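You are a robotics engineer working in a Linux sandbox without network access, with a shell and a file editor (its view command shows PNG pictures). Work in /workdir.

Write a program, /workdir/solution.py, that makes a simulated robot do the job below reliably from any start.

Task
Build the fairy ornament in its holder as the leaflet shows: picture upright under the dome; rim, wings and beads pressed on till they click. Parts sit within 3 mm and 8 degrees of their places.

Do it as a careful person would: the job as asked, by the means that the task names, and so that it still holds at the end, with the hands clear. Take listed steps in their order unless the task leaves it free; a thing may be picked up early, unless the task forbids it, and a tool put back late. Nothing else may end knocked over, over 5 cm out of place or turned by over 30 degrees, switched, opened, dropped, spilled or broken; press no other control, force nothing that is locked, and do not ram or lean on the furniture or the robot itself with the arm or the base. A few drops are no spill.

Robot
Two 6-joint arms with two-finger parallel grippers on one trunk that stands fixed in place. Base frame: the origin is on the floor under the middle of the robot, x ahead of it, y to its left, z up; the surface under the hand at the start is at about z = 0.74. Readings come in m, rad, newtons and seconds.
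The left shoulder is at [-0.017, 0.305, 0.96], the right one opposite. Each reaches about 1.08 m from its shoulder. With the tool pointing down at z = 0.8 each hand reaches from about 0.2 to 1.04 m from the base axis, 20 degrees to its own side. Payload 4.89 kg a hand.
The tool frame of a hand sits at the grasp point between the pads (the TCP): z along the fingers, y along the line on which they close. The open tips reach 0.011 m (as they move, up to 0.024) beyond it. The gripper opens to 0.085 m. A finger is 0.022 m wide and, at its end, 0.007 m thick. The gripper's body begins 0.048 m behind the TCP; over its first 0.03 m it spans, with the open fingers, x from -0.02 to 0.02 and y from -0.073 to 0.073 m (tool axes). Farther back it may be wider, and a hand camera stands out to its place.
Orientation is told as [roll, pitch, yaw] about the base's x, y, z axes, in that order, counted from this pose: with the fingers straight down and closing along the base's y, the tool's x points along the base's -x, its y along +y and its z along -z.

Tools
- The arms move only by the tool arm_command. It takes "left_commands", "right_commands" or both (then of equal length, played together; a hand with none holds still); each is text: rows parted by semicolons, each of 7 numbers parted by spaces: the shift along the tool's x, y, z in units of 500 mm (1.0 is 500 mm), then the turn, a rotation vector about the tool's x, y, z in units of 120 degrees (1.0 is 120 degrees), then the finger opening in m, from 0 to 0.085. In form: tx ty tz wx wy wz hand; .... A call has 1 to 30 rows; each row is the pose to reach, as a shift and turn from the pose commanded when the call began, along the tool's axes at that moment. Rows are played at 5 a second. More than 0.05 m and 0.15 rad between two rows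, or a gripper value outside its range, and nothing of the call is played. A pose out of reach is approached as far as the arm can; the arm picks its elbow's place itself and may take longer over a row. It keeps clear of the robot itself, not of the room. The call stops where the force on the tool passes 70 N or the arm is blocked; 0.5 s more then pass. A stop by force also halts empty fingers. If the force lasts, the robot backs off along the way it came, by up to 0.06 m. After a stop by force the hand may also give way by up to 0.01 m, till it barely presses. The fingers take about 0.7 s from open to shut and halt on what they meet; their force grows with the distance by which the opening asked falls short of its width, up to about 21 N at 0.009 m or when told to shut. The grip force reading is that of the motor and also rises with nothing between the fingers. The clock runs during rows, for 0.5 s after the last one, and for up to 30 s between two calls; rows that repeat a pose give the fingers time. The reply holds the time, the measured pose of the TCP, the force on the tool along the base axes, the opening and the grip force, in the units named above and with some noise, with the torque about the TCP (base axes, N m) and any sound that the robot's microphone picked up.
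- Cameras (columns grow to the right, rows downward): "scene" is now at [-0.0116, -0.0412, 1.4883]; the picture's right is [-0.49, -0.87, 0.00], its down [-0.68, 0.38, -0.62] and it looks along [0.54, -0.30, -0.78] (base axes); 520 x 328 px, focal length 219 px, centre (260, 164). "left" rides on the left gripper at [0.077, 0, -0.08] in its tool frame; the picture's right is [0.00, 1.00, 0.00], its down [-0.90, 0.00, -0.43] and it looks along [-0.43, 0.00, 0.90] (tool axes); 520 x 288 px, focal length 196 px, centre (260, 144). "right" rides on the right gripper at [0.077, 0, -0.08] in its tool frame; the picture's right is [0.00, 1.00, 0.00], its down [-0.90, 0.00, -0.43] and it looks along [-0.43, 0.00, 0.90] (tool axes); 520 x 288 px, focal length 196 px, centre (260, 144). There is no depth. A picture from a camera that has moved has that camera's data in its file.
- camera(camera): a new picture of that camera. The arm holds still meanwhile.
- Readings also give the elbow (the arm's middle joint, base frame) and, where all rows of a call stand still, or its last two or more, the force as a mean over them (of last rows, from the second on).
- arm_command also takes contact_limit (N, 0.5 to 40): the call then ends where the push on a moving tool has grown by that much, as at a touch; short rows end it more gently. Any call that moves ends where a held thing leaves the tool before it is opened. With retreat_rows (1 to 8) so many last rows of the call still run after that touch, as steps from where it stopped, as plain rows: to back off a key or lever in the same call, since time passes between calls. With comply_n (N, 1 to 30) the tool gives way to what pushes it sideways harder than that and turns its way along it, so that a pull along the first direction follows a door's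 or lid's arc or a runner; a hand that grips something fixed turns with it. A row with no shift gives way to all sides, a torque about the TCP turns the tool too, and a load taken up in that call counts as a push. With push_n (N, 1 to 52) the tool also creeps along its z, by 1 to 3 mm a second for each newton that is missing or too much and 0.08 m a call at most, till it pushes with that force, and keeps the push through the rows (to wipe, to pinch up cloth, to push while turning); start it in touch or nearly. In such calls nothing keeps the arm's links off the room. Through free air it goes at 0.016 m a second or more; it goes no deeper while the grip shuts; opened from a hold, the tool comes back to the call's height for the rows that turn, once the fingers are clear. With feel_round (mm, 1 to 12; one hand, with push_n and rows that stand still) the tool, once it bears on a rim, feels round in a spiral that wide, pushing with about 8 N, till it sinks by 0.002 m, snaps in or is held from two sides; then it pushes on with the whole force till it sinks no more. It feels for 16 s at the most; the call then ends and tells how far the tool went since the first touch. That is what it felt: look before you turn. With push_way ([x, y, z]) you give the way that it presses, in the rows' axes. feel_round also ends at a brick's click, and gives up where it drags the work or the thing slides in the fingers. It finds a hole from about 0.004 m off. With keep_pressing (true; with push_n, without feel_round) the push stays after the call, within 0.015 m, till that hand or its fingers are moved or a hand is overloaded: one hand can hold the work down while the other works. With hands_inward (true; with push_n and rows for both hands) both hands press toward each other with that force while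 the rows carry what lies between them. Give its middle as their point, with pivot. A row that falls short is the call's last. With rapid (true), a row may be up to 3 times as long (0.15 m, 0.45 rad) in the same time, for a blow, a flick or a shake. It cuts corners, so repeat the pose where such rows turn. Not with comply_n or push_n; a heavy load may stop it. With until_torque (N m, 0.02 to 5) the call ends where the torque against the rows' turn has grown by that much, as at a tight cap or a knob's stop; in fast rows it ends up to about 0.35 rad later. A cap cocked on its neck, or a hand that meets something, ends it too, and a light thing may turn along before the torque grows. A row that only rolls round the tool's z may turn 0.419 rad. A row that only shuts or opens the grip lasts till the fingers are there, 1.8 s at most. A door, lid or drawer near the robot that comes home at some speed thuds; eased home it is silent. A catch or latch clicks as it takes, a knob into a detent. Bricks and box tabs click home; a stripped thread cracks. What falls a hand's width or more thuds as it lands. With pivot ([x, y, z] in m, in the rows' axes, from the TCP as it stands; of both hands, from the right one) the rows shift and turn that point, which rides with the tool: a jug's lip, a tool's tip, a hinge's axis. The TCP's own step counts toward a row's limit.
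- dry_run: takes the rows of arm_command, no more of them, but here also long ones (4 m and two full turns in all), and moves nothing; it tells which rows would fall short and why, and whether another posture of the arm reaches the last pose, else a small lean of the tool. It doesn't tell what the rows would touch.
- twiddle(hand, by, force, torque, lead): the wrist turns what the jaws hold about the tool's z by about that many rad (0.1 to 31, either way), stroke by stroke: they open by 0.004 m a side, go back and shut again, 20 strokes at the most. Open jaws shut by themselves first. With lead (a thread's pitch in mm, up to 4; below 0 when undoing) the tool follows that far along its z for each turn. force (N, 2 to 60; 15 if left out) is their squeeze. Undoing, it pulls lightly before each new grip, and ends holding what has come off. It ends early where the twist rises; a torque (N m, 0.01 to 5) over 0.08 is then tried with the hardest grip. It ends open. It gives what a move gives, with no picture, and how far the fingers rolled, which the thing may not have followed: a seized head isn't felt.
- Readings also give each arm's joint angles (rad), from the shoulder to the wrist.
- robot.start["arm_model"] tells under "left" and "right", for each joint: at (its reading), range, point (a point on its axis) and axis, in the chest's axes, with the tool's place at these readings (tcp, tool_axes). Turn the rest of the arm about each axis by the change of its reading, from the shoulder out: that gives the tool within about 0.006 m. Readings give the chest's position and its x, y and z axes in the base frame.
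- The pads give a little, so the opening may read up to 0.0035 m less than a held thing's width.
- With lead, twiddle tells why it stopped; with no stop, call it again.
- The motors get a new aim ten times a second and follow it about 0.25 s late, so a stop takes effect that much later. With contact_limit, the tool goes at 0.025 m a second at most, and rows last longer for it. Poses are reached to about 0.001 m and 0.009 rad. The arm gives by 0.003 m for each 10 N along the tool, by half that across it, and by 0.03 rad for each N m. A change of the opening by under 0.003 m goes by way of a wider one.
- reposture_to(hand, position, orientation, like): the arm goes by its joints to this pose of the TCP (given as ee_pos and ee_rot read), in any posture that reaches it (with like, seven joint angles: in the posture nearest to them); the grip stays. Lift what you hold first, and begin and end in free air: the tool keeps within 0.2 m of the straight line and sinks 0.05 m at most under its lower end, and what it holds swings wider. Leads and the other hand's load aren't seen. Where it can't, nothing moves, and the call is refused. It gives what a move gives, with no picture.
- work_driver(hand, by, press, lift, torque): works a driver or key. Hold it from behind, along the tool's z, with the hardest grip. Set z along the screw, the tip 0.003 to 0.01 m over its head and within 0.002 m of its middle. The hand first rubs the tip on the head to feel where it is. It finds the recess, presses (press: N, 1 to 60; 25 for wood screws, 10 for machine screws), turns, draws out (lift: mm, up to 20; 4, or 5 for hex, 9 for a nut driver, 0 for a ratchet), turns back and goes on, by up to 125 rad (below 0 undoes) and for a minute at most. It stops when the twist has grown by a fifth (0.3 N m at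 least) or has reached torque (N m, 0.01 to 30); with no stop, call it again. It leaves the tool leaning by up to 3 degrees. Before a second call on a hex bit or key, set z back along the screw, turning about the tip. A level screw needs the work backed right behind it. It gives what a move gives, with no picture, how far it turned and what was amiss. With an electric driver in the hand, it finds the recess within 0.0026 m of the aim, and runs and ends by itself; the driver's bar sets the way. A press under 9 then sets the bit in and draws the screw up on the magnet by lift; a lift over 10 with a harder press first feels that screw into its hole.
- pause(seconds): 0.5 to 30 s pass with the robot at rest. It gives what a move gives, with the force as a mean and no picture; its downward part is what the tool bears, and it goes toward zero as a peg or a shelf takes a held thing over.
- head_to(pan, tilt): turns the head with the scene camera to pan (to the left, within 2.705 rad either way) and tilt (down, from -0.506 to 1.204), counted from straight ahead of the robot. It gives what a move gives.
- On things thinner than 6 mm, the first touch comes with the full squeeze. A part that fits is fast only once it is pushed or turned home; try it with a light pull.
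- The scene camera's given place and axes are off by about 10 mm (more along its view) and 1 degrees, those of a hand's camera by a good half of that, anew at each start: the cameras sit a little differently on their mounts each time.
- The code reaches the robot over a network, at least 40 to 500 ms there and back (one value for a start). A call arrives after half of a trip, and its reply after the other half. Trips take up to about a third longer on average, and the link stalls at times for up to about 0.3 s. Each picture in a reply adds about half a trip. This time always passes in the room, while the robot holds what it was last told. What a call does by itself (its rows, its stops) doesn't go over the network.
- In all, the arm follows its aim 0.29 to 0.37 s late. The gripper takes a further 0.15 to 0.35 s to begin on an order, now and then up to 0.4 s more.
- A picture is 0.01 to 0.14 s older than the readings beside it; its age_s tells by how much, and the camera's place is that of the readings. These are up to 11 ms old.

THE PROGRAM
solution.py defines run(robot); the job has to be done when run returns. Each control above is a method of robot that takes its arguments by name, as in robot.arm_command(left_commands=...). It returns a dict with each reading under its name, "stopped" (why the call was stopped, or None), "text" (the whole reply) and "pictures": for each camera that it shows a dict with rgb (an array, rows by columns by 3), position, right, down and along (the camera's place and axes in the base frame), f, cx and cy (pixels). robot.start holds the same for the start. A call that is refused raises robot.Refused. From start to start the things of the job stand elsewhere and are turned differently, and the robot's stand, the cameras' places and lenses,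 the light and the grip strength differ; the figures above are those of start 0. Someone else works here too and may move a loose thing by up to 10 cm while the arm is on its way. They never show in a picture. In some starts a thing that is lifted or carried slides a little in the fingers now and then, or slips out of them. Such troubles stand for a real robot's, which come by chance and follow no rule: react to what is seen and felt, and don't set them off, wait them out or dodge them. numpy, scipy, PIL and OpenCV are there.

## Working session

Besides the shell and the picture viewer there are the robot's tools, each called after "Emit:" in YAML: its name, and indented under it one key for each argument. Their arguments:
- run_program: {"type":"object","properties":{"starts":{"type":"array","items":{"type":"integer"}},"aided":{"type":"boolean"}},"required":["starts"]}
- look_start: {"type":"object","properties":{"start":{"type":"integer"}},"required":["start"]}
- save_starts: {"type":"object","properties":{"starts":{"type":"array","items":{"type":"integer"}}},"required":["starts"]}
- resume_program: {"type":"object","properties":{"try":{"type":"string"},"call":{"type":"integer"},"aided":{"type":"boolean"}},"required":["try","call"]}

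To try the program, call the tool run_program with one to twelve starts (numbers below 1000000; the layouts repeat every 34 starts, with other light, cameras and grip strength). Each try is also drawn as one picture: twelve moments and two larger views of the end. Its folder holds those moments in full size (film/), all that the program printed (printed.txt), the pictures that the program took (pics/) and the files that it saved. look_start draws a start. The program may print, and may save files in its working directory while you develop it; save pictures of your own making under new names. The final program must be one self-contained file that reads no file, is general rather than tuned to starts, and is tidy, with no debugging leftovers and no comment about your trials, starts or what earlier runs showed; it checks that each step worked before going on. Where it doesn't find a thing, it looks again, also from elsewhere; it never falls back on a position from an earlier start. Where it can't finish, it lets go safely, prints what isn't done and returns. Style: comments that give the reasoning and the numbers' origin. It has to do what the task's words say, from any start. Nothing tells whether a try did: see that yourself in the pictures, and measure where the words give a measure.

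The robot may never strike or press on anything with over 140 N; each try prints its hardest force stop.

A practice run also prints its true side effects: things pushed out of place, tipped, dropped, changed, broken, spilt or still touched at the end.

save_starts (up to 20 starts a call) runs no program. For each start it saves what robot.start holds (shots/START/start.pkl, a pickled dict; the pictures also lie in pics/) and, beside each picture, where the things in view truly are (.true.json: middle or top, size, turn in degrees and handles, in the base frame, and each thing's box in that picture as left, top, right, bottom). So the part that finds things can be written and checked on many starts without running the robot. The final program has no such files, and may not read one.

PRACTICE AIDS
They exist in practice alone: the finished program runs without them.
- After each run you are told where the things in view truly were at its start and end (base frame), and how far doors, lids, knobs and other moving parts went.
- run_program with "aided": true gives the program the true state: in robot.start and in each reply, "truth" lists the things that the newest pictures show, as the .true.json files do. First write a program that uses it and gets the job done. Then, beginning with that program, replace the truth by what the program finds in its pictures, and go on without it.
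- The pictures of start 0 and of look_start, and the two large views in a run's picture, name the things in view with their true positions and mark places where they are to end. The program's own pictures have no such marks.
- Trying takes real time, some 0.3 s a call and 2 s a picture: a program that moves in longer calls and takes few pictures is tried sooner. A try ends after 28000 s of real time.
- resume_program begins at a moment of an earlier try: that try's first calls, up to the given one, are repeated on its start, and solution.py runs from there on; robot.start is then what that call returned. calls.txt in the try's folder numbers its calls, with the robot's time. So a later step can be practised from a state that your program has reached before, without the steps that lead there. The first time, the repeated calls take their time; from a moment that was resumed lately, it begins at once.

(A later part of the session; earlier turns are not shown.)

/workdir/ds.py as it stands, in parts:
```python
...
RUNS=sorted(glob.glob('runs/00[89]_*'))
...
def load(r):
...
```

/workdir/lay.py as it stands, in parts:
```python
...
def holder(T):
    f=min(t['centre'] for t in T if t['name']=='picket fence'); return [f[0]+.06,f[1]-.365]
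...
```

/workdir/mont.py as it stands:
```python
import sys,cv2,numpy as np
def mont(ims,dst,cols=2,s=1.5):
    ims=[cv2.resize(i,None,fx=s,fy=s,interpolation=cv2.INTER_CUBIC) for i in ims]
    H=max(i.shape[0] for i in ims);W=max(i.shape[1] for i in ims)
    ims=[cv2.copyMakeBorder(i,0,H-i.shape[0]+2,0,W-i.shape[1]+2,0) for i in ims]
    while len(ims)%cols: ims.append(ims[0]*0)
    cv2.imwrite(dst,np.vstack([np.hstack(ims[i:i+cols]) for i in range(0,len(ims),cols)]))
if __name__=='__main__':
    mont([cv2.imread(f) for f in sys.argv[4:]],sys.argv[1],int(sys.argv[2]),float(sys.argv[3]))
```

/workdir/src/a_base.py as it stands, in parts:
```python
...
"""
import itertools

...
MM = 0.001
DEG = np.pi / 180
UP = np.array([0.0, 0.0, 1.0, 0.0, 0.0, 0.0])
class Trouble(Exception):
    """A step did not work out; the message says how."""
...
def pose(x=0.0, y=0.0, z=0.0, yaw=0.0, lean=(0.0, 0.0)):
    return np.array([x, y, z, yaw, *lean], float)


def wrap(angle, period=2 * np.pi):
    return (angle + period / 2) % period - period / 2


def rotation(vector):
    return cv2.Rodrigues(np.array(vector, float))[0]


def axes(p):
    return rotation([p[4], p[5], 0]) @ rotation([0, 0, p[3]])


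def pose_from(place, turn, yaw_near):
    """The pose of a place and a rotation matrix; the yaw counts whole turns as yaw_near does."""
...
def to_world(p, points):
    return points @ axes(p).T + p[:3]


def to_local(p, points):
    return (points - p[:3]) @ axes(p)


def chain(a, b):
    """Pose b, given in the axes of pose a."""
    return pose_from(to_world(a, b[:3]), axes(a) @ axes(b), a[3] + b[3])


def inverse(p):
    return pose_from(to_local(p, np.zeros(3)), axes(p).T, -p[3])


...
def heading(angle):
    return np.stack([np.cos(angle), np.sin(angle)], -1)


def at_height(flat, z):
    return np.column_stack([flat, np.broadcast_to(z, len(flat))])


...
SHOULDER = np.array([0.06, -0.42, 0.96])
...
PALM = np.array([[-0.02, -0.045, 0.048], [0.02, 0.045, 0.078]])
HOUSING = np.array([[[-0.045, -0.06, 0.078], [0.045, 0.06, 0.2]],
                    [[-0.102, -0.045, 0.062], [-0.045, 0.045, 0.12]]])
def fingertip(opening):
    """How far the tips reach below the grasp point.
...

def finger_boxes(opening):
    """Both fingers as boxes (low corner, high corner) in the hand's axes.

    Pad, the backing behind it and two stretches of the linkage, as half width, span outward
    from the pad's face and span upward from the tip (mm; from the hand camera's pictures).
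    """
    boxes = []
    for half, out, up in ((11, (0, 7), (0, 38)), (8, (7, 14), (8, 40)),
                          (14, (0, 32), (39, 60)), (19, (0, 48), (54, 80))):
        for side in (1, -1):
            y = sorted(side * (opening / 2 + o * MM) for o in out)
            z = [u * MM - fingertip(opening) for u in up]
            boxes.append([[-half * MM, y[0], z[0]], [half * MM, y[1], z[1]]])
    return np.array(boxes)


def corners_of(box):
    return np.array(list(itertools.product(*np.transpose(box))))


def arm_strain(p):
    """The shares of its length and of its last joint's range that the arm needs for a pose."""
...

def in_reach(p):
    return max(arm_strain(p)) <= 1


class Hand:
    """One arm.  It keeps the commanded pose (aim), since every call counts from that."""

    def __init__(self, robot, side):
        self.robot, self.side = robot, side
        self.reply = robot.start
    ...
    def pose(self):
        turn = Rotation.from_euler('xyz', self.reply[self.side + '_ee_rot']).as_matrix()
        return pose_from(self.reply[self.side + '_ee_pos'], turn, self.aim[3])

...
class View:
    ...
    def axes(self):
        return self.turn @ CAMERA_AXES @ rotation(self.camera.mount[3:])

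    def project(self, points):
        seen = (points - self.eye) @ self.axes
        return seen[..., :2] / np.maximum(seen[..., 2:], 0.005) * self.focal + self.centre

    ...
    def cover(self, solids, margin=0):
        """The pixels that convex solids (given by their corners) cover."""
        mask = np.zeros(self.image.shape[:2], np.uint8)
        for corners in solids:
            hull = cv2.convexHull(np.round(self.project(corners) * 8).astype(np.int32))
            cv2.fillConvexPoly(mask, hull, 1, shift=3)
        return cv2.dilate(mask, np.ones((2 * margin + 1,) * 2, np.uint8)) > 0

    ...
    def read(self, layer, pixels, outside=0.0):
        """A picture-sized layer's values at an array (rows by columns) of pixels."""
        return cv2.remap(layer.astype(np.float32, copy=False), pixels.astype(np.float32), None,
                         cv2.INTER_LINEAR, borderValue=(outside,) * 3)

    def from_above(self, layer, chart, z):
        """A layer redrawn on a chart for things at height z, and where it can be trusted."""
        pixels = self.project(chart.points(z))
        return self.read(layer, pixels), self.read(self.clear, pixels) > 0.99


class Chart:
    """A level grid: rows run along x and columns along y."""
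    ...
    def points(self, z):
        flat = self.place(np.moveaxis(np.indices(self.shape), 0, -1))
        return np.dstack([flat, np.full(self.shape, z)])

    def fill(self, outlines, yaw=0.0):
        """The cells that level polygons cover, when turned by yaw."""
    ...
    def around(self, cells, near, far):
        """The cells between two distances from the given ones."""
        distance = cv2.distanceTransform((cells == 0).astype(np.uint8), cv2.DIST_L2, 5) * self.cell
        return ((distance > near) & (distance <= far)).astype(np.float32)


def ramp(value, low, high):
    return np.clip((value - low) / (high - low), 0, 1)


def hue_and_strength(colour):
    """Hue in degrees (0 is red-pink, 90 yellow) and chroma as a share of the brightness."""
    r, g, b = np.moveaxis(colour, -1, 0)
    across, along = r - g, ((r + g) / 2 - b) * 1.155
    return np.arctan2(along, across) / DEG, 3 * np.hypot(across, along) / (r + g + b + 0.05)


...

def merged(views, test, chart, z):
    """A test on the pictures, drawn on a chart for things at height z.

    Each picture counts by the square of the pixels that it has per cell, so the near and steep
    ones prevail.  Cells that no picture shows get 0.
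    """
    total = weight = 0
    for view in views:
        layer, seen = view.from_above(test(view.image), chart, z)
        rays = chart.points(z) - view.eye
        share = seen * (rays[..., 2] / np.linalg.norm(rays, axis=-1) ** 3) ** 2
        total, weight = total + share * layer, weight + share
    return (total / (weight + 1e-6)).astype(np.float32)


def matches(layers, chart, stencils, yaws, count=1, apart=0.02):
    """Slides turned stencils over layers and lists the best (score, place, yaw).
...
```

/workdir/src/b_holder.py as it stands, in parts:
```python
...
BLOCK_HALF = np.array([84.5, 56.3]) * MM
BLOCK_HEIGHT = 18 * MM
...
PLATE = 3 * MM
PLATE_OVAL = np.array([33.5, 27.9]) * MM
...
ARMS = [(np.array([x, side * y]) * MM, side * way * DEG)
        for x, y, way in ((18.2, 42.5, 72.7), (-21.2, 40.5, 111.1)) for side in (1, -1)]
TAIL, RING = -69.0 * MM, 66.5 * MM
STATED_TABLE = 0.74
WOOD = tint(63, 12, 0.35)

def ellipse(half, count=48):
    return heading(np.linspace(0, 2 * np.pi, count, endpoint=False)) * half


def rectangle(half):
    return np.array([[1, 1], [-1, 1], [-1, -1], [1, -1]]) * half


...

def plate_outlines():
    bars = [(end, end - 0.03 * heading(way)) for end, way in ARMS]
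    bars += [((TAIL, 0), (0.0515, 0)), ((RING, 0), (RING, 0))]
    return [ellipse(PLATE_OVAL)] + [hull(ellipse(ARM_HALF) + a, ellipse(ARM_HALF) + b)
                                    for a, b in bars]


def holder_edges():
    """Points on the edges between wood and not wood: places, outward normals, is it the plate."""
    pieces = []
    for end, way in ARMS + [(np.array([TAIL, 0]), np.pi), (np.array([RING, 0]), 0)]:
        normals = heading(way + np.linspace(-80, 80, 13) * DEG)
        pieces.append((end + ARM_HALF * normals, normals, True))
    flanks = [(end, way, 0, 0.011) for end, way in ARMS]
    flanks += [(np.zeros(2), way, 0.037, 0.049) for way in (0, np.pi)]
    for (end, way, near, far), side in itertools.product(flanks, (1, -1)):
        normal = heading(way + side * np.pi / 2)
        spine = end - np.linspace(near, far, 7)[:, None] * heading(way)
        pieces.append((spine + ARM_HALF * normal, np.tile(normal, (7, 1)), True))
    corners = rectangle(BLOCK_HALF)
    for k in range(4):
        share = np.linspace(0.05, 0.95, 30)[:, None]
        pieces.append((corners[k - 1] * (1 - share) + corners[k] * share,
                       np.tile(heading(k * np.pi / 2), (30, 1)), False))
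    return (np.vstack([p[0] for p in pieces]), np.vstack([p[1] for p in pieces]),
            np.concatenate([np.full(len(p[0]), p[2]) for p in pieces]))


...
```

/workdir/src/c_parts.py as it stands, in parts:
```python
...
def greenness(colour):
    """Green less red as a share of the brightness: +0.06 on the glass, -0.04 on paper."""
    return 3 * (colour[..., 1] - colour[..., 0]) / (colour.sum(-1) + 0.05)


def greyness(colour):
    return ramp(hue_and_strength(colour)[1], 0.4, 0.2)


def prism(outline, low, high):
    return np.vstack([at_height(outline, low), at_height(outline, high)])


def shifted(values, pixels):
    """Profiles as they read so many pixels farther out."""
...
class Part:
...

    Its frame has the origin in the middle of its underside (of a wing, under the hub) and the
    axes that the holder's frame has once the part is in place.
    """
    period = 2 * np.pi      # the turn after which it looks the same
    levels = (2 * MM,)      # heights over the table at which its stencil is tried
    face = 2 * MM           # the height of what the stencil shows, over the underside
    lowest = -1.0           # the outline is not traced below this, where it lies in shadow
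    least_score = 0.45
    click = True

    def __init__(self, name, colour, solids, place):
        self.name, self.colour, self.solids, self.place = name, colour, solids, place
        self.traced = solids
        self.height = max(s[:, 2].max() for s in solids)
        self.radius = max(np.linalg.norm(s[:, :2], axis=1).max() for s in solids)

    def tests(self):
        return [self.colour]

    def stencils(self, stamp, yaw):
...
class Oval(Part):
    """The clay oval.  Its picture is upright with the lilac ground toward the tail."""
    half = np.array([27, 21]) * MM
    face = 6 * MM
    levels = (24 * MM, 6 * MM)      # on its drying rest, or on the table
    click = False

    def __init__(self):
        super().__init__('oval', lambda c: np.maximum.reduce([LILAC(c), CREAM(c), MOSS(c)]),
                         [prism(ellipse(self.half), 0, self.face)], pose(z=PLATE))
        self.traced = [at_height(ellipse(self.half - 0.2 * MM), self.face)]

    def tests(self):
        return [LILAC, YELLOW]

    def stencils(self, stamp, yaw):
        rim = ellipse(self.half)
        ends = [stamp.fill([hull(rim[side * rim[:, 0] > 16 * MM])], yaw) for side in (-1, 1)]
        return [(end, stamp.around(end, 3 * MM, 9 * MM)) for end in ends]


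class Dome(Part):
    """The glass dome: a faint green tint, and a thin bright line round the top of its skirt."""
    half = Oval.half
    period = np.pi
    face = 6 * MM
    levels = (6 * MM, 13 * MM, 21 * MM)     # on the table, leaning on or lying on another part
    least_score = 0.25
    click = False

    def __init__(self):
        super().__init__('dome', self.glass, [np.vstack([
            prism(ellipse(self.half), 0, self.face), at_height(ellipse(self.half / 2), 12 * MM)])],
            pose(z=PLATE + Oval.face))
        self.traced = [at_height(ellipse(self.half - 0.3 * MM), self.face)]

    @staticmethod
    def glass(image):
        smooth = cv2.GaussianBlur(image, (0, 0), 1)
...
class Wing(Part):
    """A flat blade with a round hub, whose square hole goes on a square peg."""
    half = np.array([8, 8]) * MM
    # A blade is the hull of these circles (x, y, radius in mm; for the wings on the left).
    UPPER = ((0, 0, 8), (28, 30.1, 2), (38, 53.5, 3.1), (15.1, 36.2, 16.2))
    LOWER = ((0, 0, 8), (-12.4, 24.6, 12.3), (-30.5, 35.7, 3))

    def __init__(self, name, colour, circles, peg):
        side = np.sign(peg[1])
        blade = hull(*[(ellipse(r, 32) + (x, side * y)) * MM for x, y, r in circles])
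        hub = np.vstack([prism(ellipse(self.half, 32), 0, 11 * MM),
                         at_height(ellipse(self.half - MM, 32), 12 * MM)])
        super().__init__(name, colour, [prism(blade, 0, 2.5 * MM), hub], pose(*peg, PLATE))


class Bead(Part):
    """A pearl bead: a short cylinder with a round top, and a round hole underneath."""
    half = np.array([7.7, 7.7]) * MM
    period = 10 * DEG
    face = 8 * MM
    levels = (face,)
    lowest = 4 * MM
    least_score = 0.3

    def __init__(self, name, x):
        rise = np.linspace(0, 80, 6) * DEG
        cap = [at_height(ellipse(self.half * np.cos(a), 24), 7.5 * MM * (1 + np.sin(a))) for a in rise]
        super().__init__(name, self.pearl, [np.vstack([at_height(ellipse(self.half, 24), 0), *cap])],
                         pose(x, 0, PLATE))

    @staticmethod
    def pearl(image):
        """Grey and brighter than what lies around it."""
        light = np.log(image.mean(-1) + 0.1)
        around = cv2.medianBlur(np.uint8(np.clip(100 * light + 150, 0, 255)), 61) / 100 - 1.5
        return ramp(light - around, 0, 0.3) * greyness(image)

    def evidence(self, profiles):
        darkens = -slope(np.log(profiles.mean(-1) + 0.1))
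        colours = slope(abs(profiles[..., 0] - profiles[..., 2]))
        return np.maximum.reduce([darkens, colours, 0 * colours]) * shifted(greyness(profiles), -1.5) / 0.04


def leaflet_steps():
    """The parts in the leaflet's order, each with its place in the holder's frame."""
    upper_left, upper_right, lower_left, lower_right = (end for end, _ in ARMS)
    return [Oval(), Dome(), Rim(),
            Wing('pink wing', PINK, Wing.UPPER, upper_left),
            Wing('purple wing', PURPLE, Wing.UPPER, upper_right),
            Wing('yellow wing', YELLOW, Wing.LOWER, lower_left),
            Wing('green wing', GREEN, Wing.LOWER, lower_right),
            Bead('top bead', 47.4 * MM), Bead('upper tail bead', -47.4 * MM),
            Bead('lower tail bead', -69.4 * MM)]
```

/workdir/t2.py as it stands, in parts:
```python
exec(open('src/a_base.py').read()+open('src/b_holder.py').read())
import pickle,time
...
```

View /workdir/v/a.png

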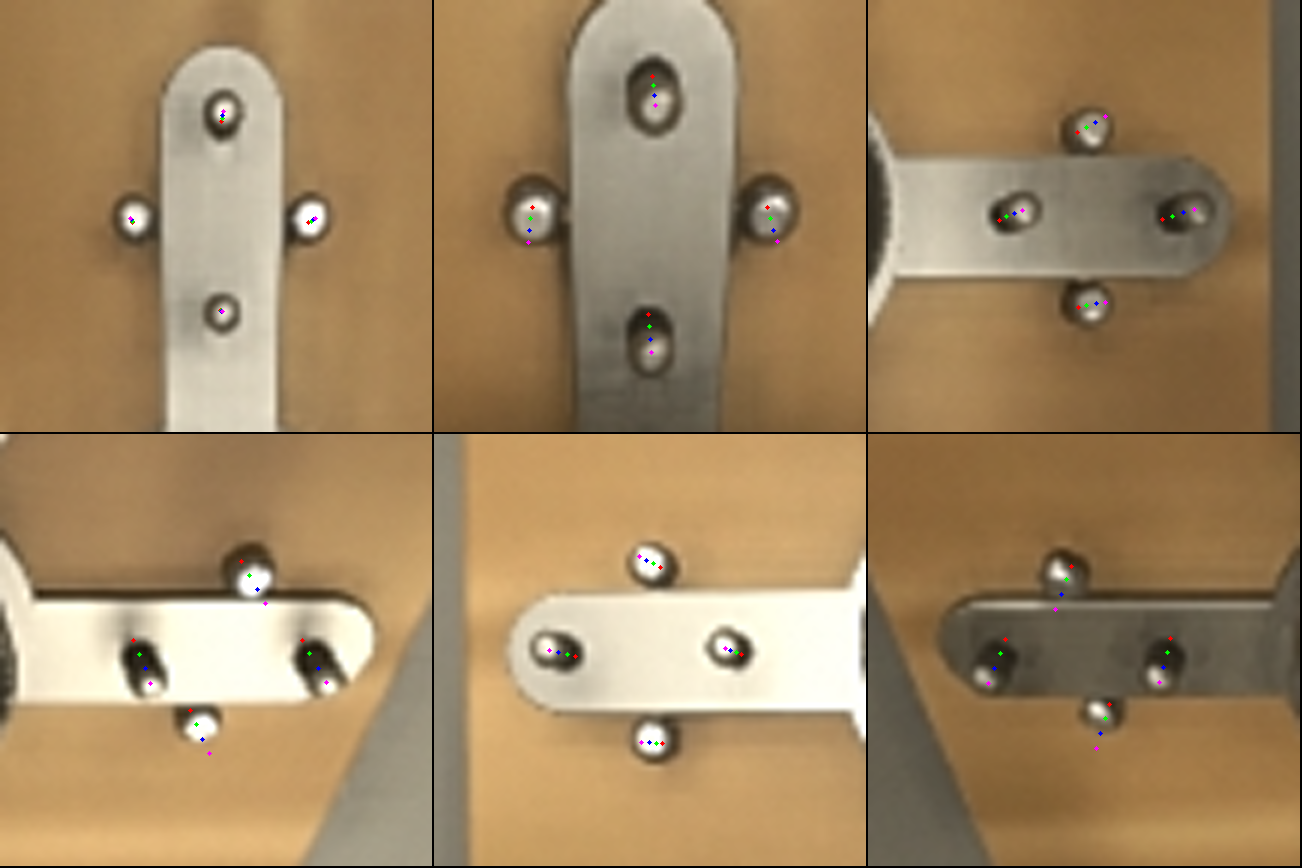

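```bash
cd /workdir && python3 - <<'E'
import re
a=open('src/a_base.py').read()
a=a.replace('''def finger_boxes(opening):
    """Both fingers as boxes (low corner, high corner) in the hand's axes.

    Pad, the backing behind it and two stretches of the linkage, as half width, span outward
    from the pad's face and span upward from the tip (mm; from the hand camera's pictures).
    """
    boxes = []
    for half, out, up in ((11, (0, 7), (0, 38)), (8, (7, 14), (8, 40)),
                          (14, (0, 32), (39, 60)), (19, (0, 48), (54, 80))):
        for side in (1, -1):
            y = sorted(side * (opening / 2 + o * MM) for o in out)
''','''def finger_boxes(opening, spread=0.0):
    """Both fingers as boxes (low corner, high corner) in the hand's axes, with room to spread.

    Pad, the backing behind it and two stretches of the linkage, as half width, span outward
    from the pad's face and span upward from the tip (mm; from the hand camera's pictures).
    """
    boxes = []
    for half, out, up in ((11, (0, 7), (0, 38)), (8, (7, 14), (8, 40)),
                          (14, (0, 32), (39, 60)), (19, (0, 48), (54, 80))):
        for side in (1, -1):
            y = sorted(side * (opening / 2 + np.array(out) * MM + (0, spread)))
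''')
a=a.replace('''def corners_of(box):''','''def hand_boxes(opening, spread=0.0):
    return np.vstack([finger_boxes(opening, spread), [PALM], HOUSING])


def corners_of(box):''')
a=a.replace('''def in_reach(p):
    return max(arm_strain(p)) <= 1
''','''def in_reach(p):
    return max(arm_strain(p)) <= 1


def unwound(p):
    """The same pose, with the count of whole turns that suits the last joint best."""
    turns = [pose(*p[:3], wrap(p[3]) + k * 2 * np.pi, p[4:]) for k in (-1, 0, 1)]
    return min(turns, key=lambda q: arm_strain(q)[1])
''')
a=a.replace('''def merged(views, test, chart, z):
    """A test on the pictures, drawn on a chart for things at height z.

    Each picture counts by the square of the pixels that it has per cell, so the near and steep
    ones prevail.  Cells that no picture shows get 0.
    """
    total = weight = 0
    for view in views:
        layer, seen = view.from_above(test(view.image), chart, z)
''','''def merged(views, test, chart, z, ignoring=()):
    """A test on the pictures, drawn on a chart for things at height z.

    Each picture counts by the square of the pixels that it has per cell, so the near and steep
    ones prevail.  Cells that no picture shows get 0, and so do pixels on the ignored solids.
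    """
    total = weight = 0
    for view in views:
        layer, seen = view.from_above(test(view.image) * ~view.cover(ignoring, 4), chart, z)
''')
a=a.replace('''        for corners in solids:
            hull = cv2.convexHull(np.round(self.project(corners) * 8).astype(np.int32))
            cv2.fillConvexPoly(mask, hull, 1, shift=3)
''','''        for corners in solids:
            outline = cv2.convexHull(np.round(self.project(corners) * 8).astype(np.int32))
            cv2.fillConvexPoly(mask, outline, 1, shift=3)
''')
a=a.replace('''def at_height(flat, z):''','''def raised(p, height):
    return p + height * UP


def at_height(flat, z):''')
open('src/a_base.py','w').write(a)

b=open('src/b_holder.py').read()
b=b.replace('''def plate_outlines():''','''def prism(outline, low, high):
    return np.vstack([at_height(outline, low), at_height(outline, high)])


def plate_outlines():''')
b=b.replace('''def holder_edges():''','''def holder_solids():
    """The block, its two bolted tabs, the back, the walls of its bezel and its pegs."""
    solids = [prism(rectangle(BLOCK_HALF), -BLOCK_HEIGHT, 0),
              prism(rectangle((10 * MM, 76 * MM)), -BLOCK_HEIGHT, -10 * MM)]
    solids += [prism(outline, 0, PLATE) for outline in plate_outlines()]
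    bezel = ellipse(PLATE_OVAL - 3 * MM, 96)
    solids += [prism(bezel[side * bezel[:, 0] > 16 * MM], 0, PLATE + 10 * MM) for side in (1, -1)]
    pegs = [end for end, _ in ARMS] + [(x, 0) for x in BEAD_PEGS]
    return solids + [prism(ellipse(3 * MM, 8) + peg, 0, PLATE + 7 * MM) for peg in pegs]


def holder_edges():''')
b=b.replace('''TAIL, RING = -69.0 * MM, 66.5 * MM
''','''TAIL, RING = -69.0 * MM, 66.5 * MM
BEAD_PEGS = np.array([47.4, -47.4, -69.4]) * MM
''')
open('src/b_holder.py','w').write(b)

c=open('src/c_parts.py').read()
c=c.replace('''def prism(outline, low, high):
    return np.vstack([at_height(outline, low), at_height(outline, high)])


''','')
c=c.replace('''    least_score = 0.45
    click = True
''','''    least_score = 0.45
    click = True
    tips = 4 * MM           # how far over its underside the fingertips stay
    grip_step = 90 * DEG    # the closing directions that are tried lie this far apart
''')
c=c.replace('''    levels = (24 * MM, 6 * MM)      # on its drying rest, or on the table
    click = False
''','''    levels = (24 * MM, 6 * MM)      # on its drying rest, or on the table
    click = False
    tips = 1.3 * MM
''')
c=c.replace('''    least_score = 0.25
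    click = False
''','''    least_score = 0.25
    click = False
    tips = Oval.tips
''')
c=c.replace('''    UPPER = ((0, 0, 8), (28, 30.1, 2), (38, 53.5, 3.1), (15.1, 36.2, 16.2))
    LOWER = ((0, 0, 8), (-12.4, 24.6, 12.3), (-30.5, 35.7, 3))
''','''    UPPER = ((0, 0, 7.9), (27.8, 29.9, 1.9), (37.8, 53.2, 3), (15, 36, 16))
    LOWER = ((0, 0, 7.9), (-12.4, 24.6, 12.1), (-30.5, 35.7, 2.8))
''')
c=c.replace('''    half = np.array([8, 8]) * MM
''','''    half = np.array([7.9, 7.9]) * MM
    tips = 4.7 * MM     # above the blade
    grip_step = 15 * DEG
''')
c=c.replace("prism(blade, 0, 2.5 * MM)","prism(blade, 0, 3.2 * MM)")
c=c.replace('''    period = 10 * DEG
''','''    period = grip_step = 15 * DEG
''')
c=c.replace('''    least_score = 0.3

''','''    least_score = 0.3
    tips = 3.5 * MM

''')
c=c.replace('''            Bead('top bead', 47.4 * MM), Bead('upper tail bead', -47.4 * MM),
            Bead('lower tail bead', -69.4 * MM)]
''','''            *map(Bead, ('top bead', 'upper tail bead', 'lower tail bead'), BEAD_PEGS)]
''')
c=c.replace('''    def tests(self):
        return [self.colour]
''','''    def solids_at(self, p):
        return [to_world(p, solid) for solid in self.solids]

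    def tests(self):
        return [self.colour]
''')
open('src/c_parts.py','w').write(c)
E
cat > src/d_bench.py <<'E'

# ------------------------------------------------------------------- obstacles and planning

# The leaflets stand 0.265 m high and lean back by about 20 degrees; they are taken as steeper.
LEAFLET_HEIGHT, LEAFLET_LEAN = 0.28, 17 * DEG
# Pictures don't tell how high other things are.  The parts and the drying rest are up to 18 mm
# high; things of the neighbouring kit are up to about 55 mm, which counts as a lesser risk.
LOW_THING, TALL_THING = 18 * MM, 55 * MM
# How far each finger stands off a part before the grip, and after letting go.
GRIP_SPREAD, RELEASE_SPREAD = 4.5 * MM, 3 * MM
# The hand may lean about its closing line (degrees); the shift along the pads (mm) keeps the
# tips' lower corner by the part's side, so that a low part still gets enough of the pads.
LEANS = [(0, 0)] + [(side * lean, -side * shift) for side in (1, -1)
                    for lean, shift in ((0, 5), (8, 3), (16, 6), (24, 6), (32, 6))]
# From a grip up to the height at which the hand travels.
LIFT = 0.055

Grip = collections.namedtuple('Grip', 'hand width angle lean shift')
Plan = collections.namedtuple('Plan', 'pick width held goal final')


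def paper(image):
    smooth = cv2.GaussianBlur(image, (0, 0), 1)
    return ramp(greenness(smooth), -0.015, -0.03) * greyness(smooth) * (smooth.mean(-1) > 0.7)


def cluttered(image):
    """Anything with a colour or with sharp edges; the table has neither and shadows are soft."""
    smooth = cv2.GaussianBlur(image, (0, 0), 1)
    edges = np.hypot(*np.gradient(np.log(smooth.mean(-1) + 0.1)))
    return np.maximum(ramp(hue_and_strength(smooth)[1], 0.2, 0.35), ramp(edges, 0.05, 0.09))


def bare(image):
    return (1 - cluttered(image)) * (abs(np.log(image.mean(-1) + 0.01)) < 0.6)


def clearance(p, boxes, tops):
    """The gap between the hand's boxes and things that reach up to the given points.

    The hand comes from above, so each box counts as going on upward.  Heights are known better
    than outlines, so a gap below a box counts threefold.
    """
    near = to_local(p, tops[abs(tops[:, :2] - p[:2]).max(1) < 0.22]).astype(np.float32).T
    low, high = boxes.astype(np.float32).transpose(1, 2, 0)[..., None]
    beside = np.maximum(low[:2] - near[:2, None], near[:2, None] - high[:2]).max(0)
    return np.maximum(beside, 3 * (low[2] - near[2])).min(initial=1.0)


def shortage(gap, wanted):
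    return np.clip(1 - gap / wanted, 0, 2)


def grips_on(part):
    """The ways to hold a part, with the hand's pose in the part's frame."""
    grips = []
    for angle, (lean, shift) in itertools.product(np.arange(0, 6.28, part.grip_step), LEANS):
        width = 2 * np.linalg.norm(part.half * heading(angle + np.pi / 2))
        turn = rotation([0, 0, angle]) @ rotation([0, lean * DEG, 0])
        # The tips are 22 mm wide, so their lower corner dips by 11 mm times the lean's sine.
        tips = np.append(shift * MM * heading(angle), part.tips + 11 * MM * abs(np.sin(lean * DEG)))
        hand = pose_from(tips + fingertip(width) * turn[:, 2], turn, angle)
        grips.append(Grip(hand, width, angle, lean, shift))
    return grips


class Bench:
    """What stands on the table, and how the hand gets at a part without touching the rest."""

    def __init__(self, holder):
        self.holder = holder
        self.table = holder[2] - BLOCK_HEIGHT
        self.chart = Chart(holder, (0.36, 0.5), 2 * MM)
        self.leaflets = self.clutter = np.zeros((0, 3))
        self.solids = []
        self.blocked = []       # picks that were stopped on the way down
        self.add([to_world(holder, solid) for solid in holder_solids()])

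    def seat(self, part):
        return chain(self.holder, part.place)

    def tops(self, chart, heights):
        """A height map as points: all along its steps, and sparsely between them."""
        keep = heights > ndimage.minimum_filter(heights, 3)
        keep[::3, ::3] = True
        keep &= heights > 0
        return at_height(chart.place(np.argwhere(keep)), self.table + heights[keep])

    def add(self, solids):
        """Adds solids to the ornament in its holder."""
        self.solids += solids
        chart = Chart(self.holder, 0.13, MM)
        self.ornament = self.tops(chart, np.max([
            chart.fill([hull(s[:, :2])]) * (s[:, 2].max() - self.table) for s in self.solids], 0))

    def note_leaflets(self, views):
        """Finds the foot of each sheet of paper, which is its nearest edge on the chart."""
        chart = Chart(self.holder[:2] + (0.3, 0), (0.2, 0.6), 2 * MM)
        sheets, _ = ndimage.label(merged(views, paper, chart, self.table, self.solids) > 0.5)
        large = (sheets > 0) & (np.bincount(sheets.ravel())[sheets] * chart.cell ** 2 > 0.002)
        columns = np.flatnonzero(large.any(0))[::3]
        foot = chart.place(np.column_stack([large.argmax(0)[columns], columns]))
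        self.leaflets = np.vstack([at_height(foot + (h * np.tan(LEAFLET_LEAN), 0), self.table + h)
                                   for h in np.arange(0.01, LEAFLET_HEIGHT, 0.015)])

    def note_clutter(self, views, part, lying):
        """Finds the loose things round a part."""
        chart = Chart(lying, 0.13, 2 * MM)
        taken = merged(views, cluttered, chart, self.table + 4 * MM,
                       self.solids + part.solids_at(lying)) > 0.5
        taken = ndimage.binary_opening(ndimage.binary_closing(taken), np.ones((2, 2)))
        self.clutter = self.tops(chart, taken * LOW_THING)

    def free_spot(self, views, avoiding):
        """The place with the most bare table round it, where the arm is at ease."""
        free = merged(views, bare, self.chart, self.table) > 0.6
        room = np.minimum(cv2.distanceTransform(np.uint8(free), cv2.DIST_L2, 5) * self.chart.cell, 0.1)
        places = self.chart.points(0)[..., :2]
        from_holder = np.linalg.norm(places - self.holder[:2], axis=-1)
        from_shoulder = np.linalg.norm(places - SHOULDER[:2], axis=-1)
        fit = (abs(from_shoulder - 0.66) < 0.14) & (abs(from_holder - 0.23) < 0.09)
        fit &= places[..., 0] < self.holder[0] + 0.08
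        for place in avoiding:
            fit &= np.linalg.norm(places - place, axis=-1) > 0.07
        score = np.where(fit, room - 0.05 * from_holder, -1)
        return self.chart.place(np.unravel_index(score.argmax(), score.shape))

    def passable(self, p, boxes, gap):
        """Whether the arm reaches a pose and the hand keeps a gap to all that is known there."""
        lowest = to_world(p, np.vstack([corners_of(box) for box in boxes]))[:, 2].min()
        return (in_reach(p) and lowest > self.table and clearance(p, boxes, self.leaflets) > gap
                and clearance(p, boxes, self.ornament) > gap)

    def risk(self, p, boxes, among_clutter=False):
        """A rating of a hand pose: 0 is at ease, each near miss adds, a collision is infinite."""
        if not in_reach(raised(p, LIFT)) or not self.passable(p, boxes, 0.5 * MM):
            return np.inf
        risk = (3 * shortage(clearance(p, boxes, self.ornament), 6 * MM)
                + 4 * shortage(clearance(p, boxes, self.leaflets), 20 * MM) + arm_strain(p)[1] ** 6)
        if among_clutter:
            risk += 4 * shortage(clearance(p, boxes, self.clutter), 4 * MM)
            risk += shortage(clearance(raised(p, LOW_THING - TALL_THING), boxes, self.clutter), 6 * MM)
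            risk += 5 * sum(np.linalg.norm(p[:3] - q[:3]) < 0.01
                            and abs(wrap(p[3] - q[3], np.pi)) < 25 * DEG for q in self.blocked)
        return risk

    def rated(self, grips, p, spread, among_clutter=False):
        """Those grips that can be had on a part at pose p, as (risk, hand pose, grip)."""
        options = []
        for grip in grips:
            hand = unwound(chain(p, grip.hand))
            risk = self.risk(hand, hand_boxes(grip.width, spread), among_clutter)
            if risk < np.inf:
                options.append((risk + abs(grip.lean) / 20 + abs(grip.shift) / 8, hand, grip))
        return options

    def plan(self, part, lying, yaw, spot, may_seat=True):
        """The safest way to take a part to its seat, or else to the spot for a new grip.

        yaw is the hand's present one; a little turning is preferred to much.
        """
        def alike(a, b):
            return (a.lean, a.shift) == (b.lean, b.shift) and abs(wrap(a.angle - b.angle, part.period)) < DEG

        def direct(picks):
            return [(r + s + abs(pick[3] - put[3]) / 12,
                     Plan(pick, grip.width, inverse(other.hand), self.seat(part), True))
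                    for r, pick, grip in picks for s, put, other in seats if alike(grip, other)]

        grips = grips_on(part)
        # Parts are pressed on with the hand upright, and oval ones held across their waist.
        square = [g for g in grips if g.lean == 0 and g.width < 2 * part.half.min() + MM]
        seats = self.rated(square, self.seat(part), RELEASE_SPREAD)
        picks = [(risk + abs(hand[3] - yaw) / 12, hand, grip)
                 for risk, hand, grip in self.rated(grips, lying, GRIP_SPREAD, True)]
        if not picks or not seats:
            raise Trouble('the hand has no room at the %s or at its place' % part.name)
        risk, pick, grip = min(picks, key=lambda option: option[0])
        # A second grip is worth it only where it spares a likely touch.
        plans = [option for option in direct(picks) if may_seat
                 and option[0] < risk + min(s[0] for s in seats) + 3.5]
        if not plans:
            for turn in np.arange(0, 6.28, 30 * DEG):
                aside = pose(*spot, self.table, lying[3] + turn)
                onward = direct(self.rated([g for g in square if g.shift == 0], aside, GRIP_SPREAD))
                plans += [(r + s + abs(pick[3] - put[3]) / 6,
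                           Plan(pick, grip.width, inverse(grip.hand), aside, False))
                          for r, put, _ in self.rated([grip], aside, GRIP_SPREAD) for s, _ in onward]
        if not plans:
            raise Trouble('there is no place to lay the %s down for a new grip' % part.name)
        return min(plans, key=lambda option: option[0])[1]
E
sed -i 's/^import itertools$/import collections\nimport itertools/' src/a_base.py
cat > t12.py <<'E'
from ds import *
ims=[]
for r in RUNS:
    V,h=load(r); S=[v for v in V if v.tag=='survey']; t0=time.time(); b=Bench(h); b.note_leaflets(S); t1=time.time(); spot=b.free_spot(S,[]); t2=time.time()
    ch=b.chart; rgb=np.dstack([merged(S,lambda im:im[...,k],ch,b.table) for k in(2,1,0)]); im=np.uint8(np.clip(rgb*110,0,255))
    c=merged(S,cluttered,ch,b.table+.004,b.solids)>.5; c=ndimage.binary_opening(ndimage.binary_closing(c), np.ones((2, 2))); im[c&~ndimage.binary_erosion(c)]=(0,255,255)
    L=b.leaflets[b.leaflets[:,2]<b.table+.011]
    for p in L: cv2.circle(im,tuple(map(int,((p[:2]-ch.corner)/ch.cell)[::-1])),1,(0,0,255),-1)
    cv2.circle(im,tuple(map(int,((spot-ch.corner)/ch.cell)[::-1])),20,(255,0,0),1)
    m=abs(L[:,1]-h[1])<.1; print(r,'foot',np.percentile(L[m,0]-h[0]-.003,[0,50,100]).round(3)*1000,len(b.leaflets),len(b.ornament),round(t1-t0,1),round(t2-t1,1))
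    ims.append(im[::-1,::-1].copy())
mont(ims,'v/a.png',3,1)
E
python3 t12.py
```

```text
runs/008_start1 foot [218. 222. 268.] 1520 3737 0.3 0.4
runs/008_start6 foot [248. 284. 358.] 836 3737 0.3 0.3Traceback (most recent call last):
  File "/workdir/t12.py", line 10, in <module>
    m=abs(L[:,1]-h[1])<.1; print(r,'foot',np.percentile(L[m,0]-h[0]-.003,[0,50,100]).round(3)*1000,len(b.leaflets),len(b.ornament),round(t1-t0,1),round(t2-t1,1))
                                          ~~~~~~~~~~~~~^^^^^^^^^^^^^^^^^^^^^^^^^^^^^
    return _quantile_unchecked(
        a, q, axis, out, overwrite_input, method, keepdims, weights)
    return _ureduce(a,
                    func=_quantile_ureduce_func,
    ...<5 lines>...
                    overwrite_input=overwrite_input,
                    method=method)
    r = func(a, **kwargs)
    result = _quantile(arr,
                       quantiles=q,
    ...<2 lines>...
                       out=out,
                       weights=wgt)
    slices_having_nans = np.isnan(arr[-1, ...])
                                  ~~~^^^^^^^^^
IndexError: index -1 is out of bounds for axis 0 with size 0
```

View /workdir/v/a.png

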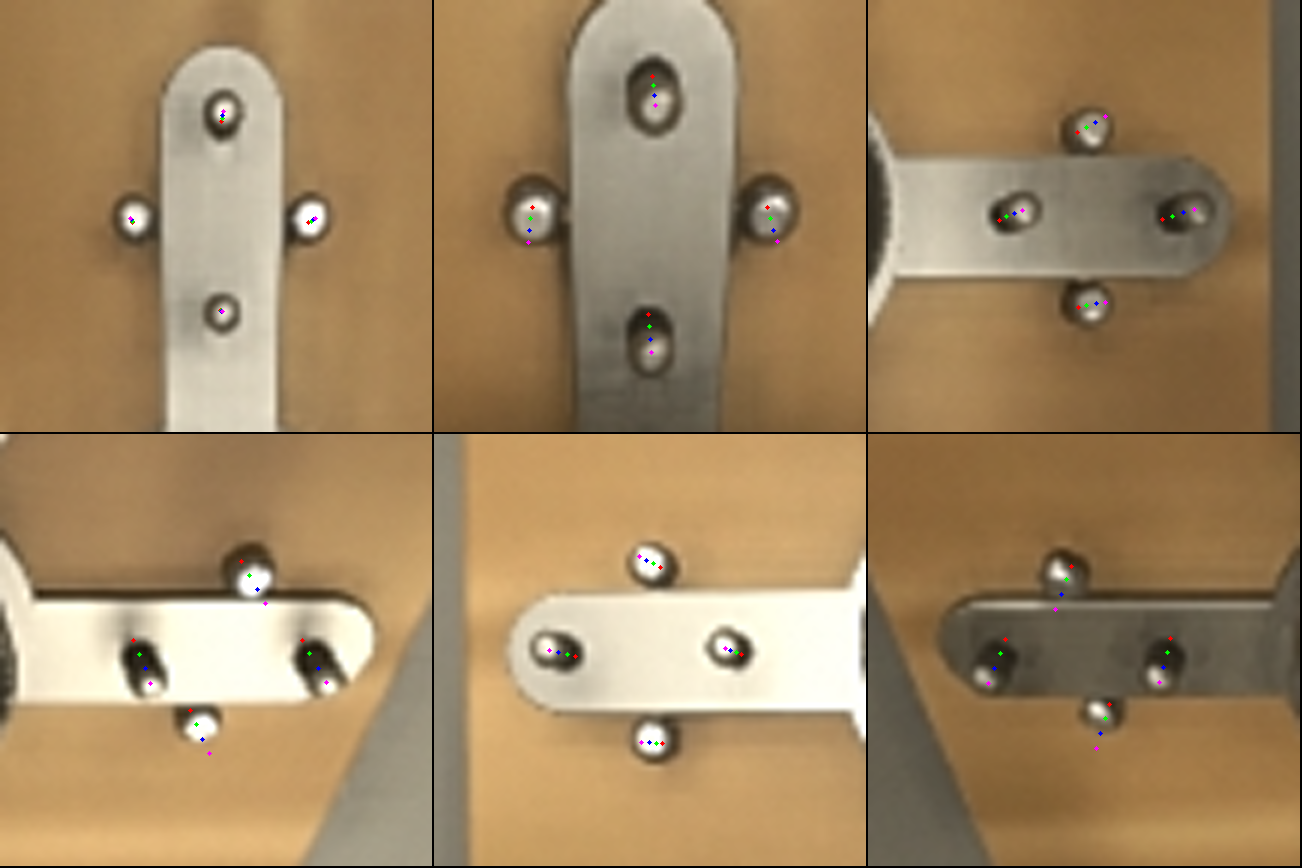

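```bash
cd /workdir && cat > t13.py <<'E'
from ds import *
ims=[]
for r in RUNS[1:3]+RUNS[5:7]:
    V,h=load(r); S=[v for v in V if v.tag=='survey']; table=h[2]-.018
    ch=Chart(h[:2]+(.22,0),(.16,.6),.002)
    rgb=np.dstack([merged(S,lambda im:im[...,k],ch,table) for k in(2,1,0)]); im=np.uint8(np.clip(rgb*110,0,255))
    g=merged(S,lambda im:greenness(cv2.GaussianBlur(im,(0,0),1)),ch,table); g=cv2.applyColorMap(np.uint8(np.clip(128+g*2000,0,255)),cv2.COLORMAP_JET)
    ims+=[im[::-1,::-1].copy(),g[::-1,::-1].copy()]
mont(ims,'v/a.png',2,1.3)
E
python3 t13.py
```

```text
(no output)
```

View /workdir/v/a.png

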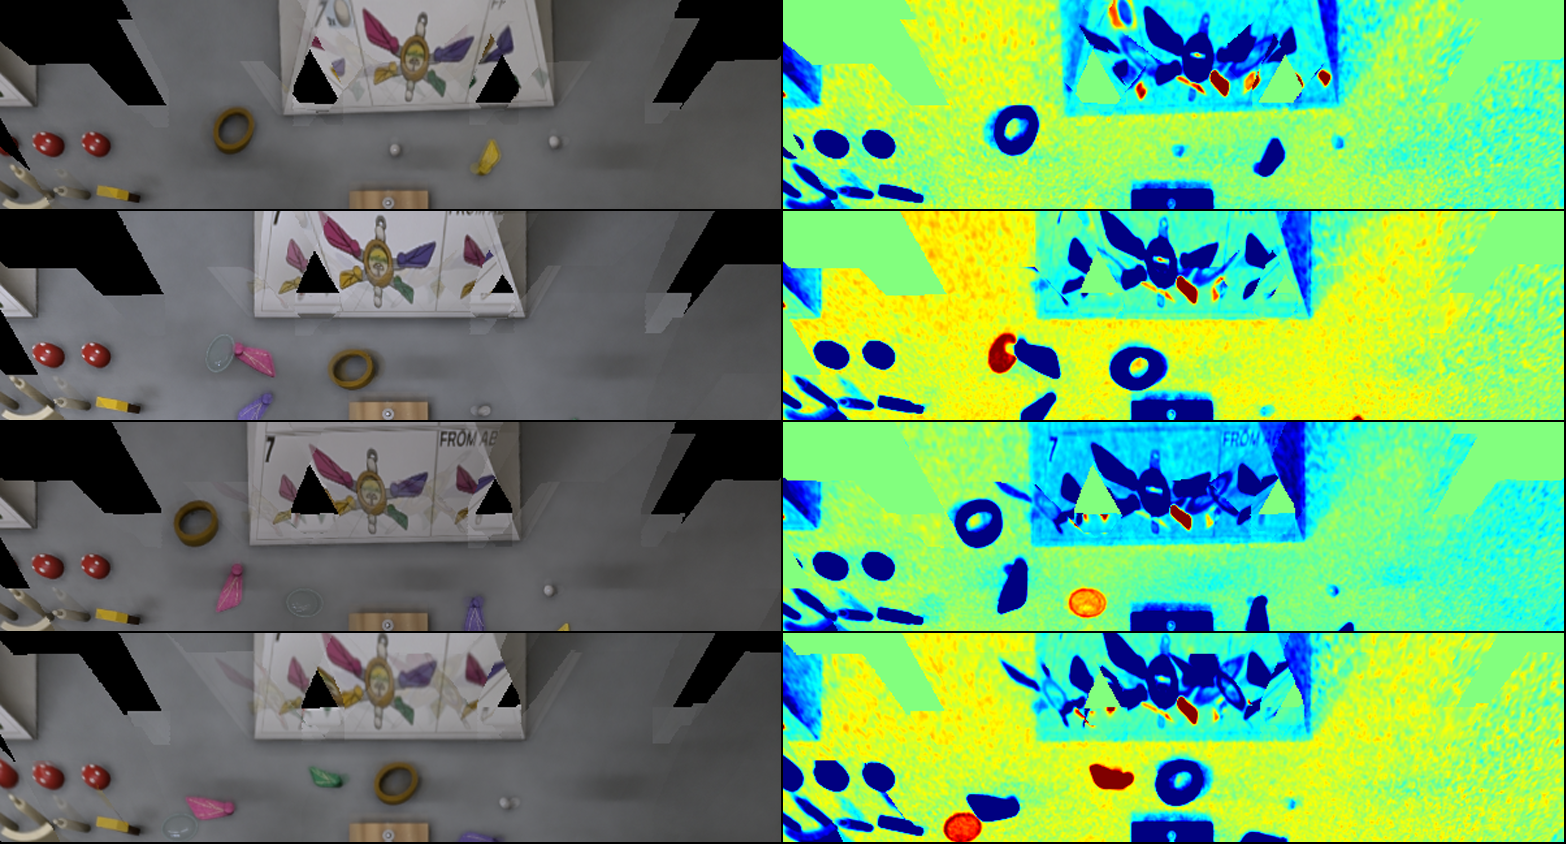

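```bash
cd /workdir && python3 - <<'E'
d=open('src/d_bench.py').read()
i=d.index('    def note_leaflets'); j=d.index('    def note_clutter')
d=d[:i]+'''    def note_leaflet(self, views):
        """Finds the foot of the leaflet, a long straight step from table to paper."""
        chart = Chart(self.holder[:2] + (0.24, 0), (0.16, 0.5), 2 * MM)
        stamp = Chart((0, 0), (0.06, 0.24), chart.cell)

        def stencils(yaw):
            margin = stamp.fill([rectangle((0.006, LEAFLET_WIDTH / 2)) + (0.006, 0)], yaw)
            sheet = stamp.fill([rectangle((0.02, LEAFLET_WIDTH / 2)) + (0.02, 0)], yaw)
            return [(margin, stamp.around(sheet, 0, 0.012) * stamp.around(margin, 0, 0.012))]

        score, place, yaw = matches([merged(views, paper, chart, self.table)], chart, stencils,
                                    np.arange(-8, 8.1, 1) * DEG)[0]
        if score > 0.25:
            # Its ends are known less well than its distance, hence 15 mm more on each side.
            along = np.arange(-LEAFLET_WIDTH / 2 - 0.015, LEAFLET_WIDTH / 2 + 0.016, 0.005)
            self.leaflet = to_world(pose(*place, self.table, yaw), np.array([
                (h * np.tan(LEAFLET_LEAN) - 2 * MM, y, h)
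                for y in along for h in np.arange(0.01, LEAFLET_HEIGHT, 0.015)]))
        return score,place,yaw

'''+d[j:]
i=d.index('def paper'); j=d.index('def cluttered')
d=d[:i]+'''def paper(image):
    """About 1 on paper, which is a third brighter and a little redder than the table."""
    return (np.clip(np.log(image.mean(-1) + 0.01) / 0.3, -1, 2)
            + np.clip(greenness(image) / -0.04, -1, 1.5)) / 2


'''+d[j:]
d=d.replace('self.leaflets','self.leaflet').replace('''# The leaflets stand 0.265 m high and lean back by about 20 degrees; they are taken as steeper.
LEAFLET_HEIGHT, LEAFLET_LEAN = 0.28, 17 * DEG''','''# The leaflet stands behind the holder and leans back by about 20 degrees; it is taken as steeper.
LEAFLET_WIDTH, LEAFLET_HEIGHT, LEAFLET_LEAN = 0.42, 0.28, 17 * DEG''')
open('src/d_bench.py','w').write(d)
E
cat > t12.py <<'E'
from ds import *
ims=[]
for r in RUNS:
    V,h=load(r); S=[v for v in V if v.tag=='survey']; b=Bench(h); s0=b.note_leaflet(V[:8]); t0=time.time(); s=b.note_leaflet(S); t1=time.time(); spot=b.free_spot(S,[]); t2=time.time()
    ch=b.chart; rgb=np.dstack([merged(S,lambda im:im[...,k],ch,b.table) for k in(2,1,0)]); im=np.uint8(np.clip(rgb*110,0,255))
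    c=merged(S,cluttered,ch,b.table+.004,b.solids)>.5; c=ndimage.binary_opening(ndimage.binary_closing(c), np.ones((2, 2))); im[c&~ndimage.binary_erosion(c)]=(0,255,255)
    L=b.leaflet[b.leaflet[:,2]<b.table+.011]
    for p in L: cv2.circle(im,tuple(map(int,((p[:2]-ch.corner)/ch.cell)[::-1])),1,(0,0,255),-1)
    cv2.circle(im,tuple(map(int,((spot-ch.corner)/ch.cell)[::-1])),20,(255,0,0),1)
    print(r,*[(round(float(q[0]),2),(q[1]-h[:2])*1000,round(q[2]/DEG)) for q in(s0,s)],round(t1-t0,1),round(t2-t1,1))
    ims.append(im[::-1,::-1][30:330].copy())
mont(ims,'v/a.png',3,1)
E
python3 t12.py
```

```text
runs/008_start1 (0.84, array([220.,  10.]), -1) (0.86, array([216., -18.]), 0) 0.4 0.5
runs/008_start6 (0.85, array([214.,  -6.]), 2) (0.87, array([212., -42.]), 2) 0.4 0.5
runs/008_start7 (0.84, array([222.,  22.]), 0) (0.91, array([220.,   0.]), 0) 0.4 0.4
runs/009_start23 (0.94, array([220.,   6.]), -1) (0.94, array([216.,  -4.]), -1) 0.3 0.4
runs/009_start31 (0.87, array([216.,  -8.]), -2) (0.91, array([212.,   0.]), -2) 0.4 0.4
runs/009_start39 (0.74, array([200.,  24.]), 1) (0.79, array([196.,   8.]), 1) 0.4 0.4
runs/009_start49 (0.85, array([222., -14.]), 0) (0.88, array([220.,  -2.]), 0) 0.3 0.4
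runs/009_start52 (0.8, array([218., -18.]), 2) (0.82, array([214.,   8.]), 2) 0.4 0.4
runs/009_start60 (0.78, array([222., -16.]), 0) (0.84, array([218.,  -2.]), 0) 0.4 0.4
```

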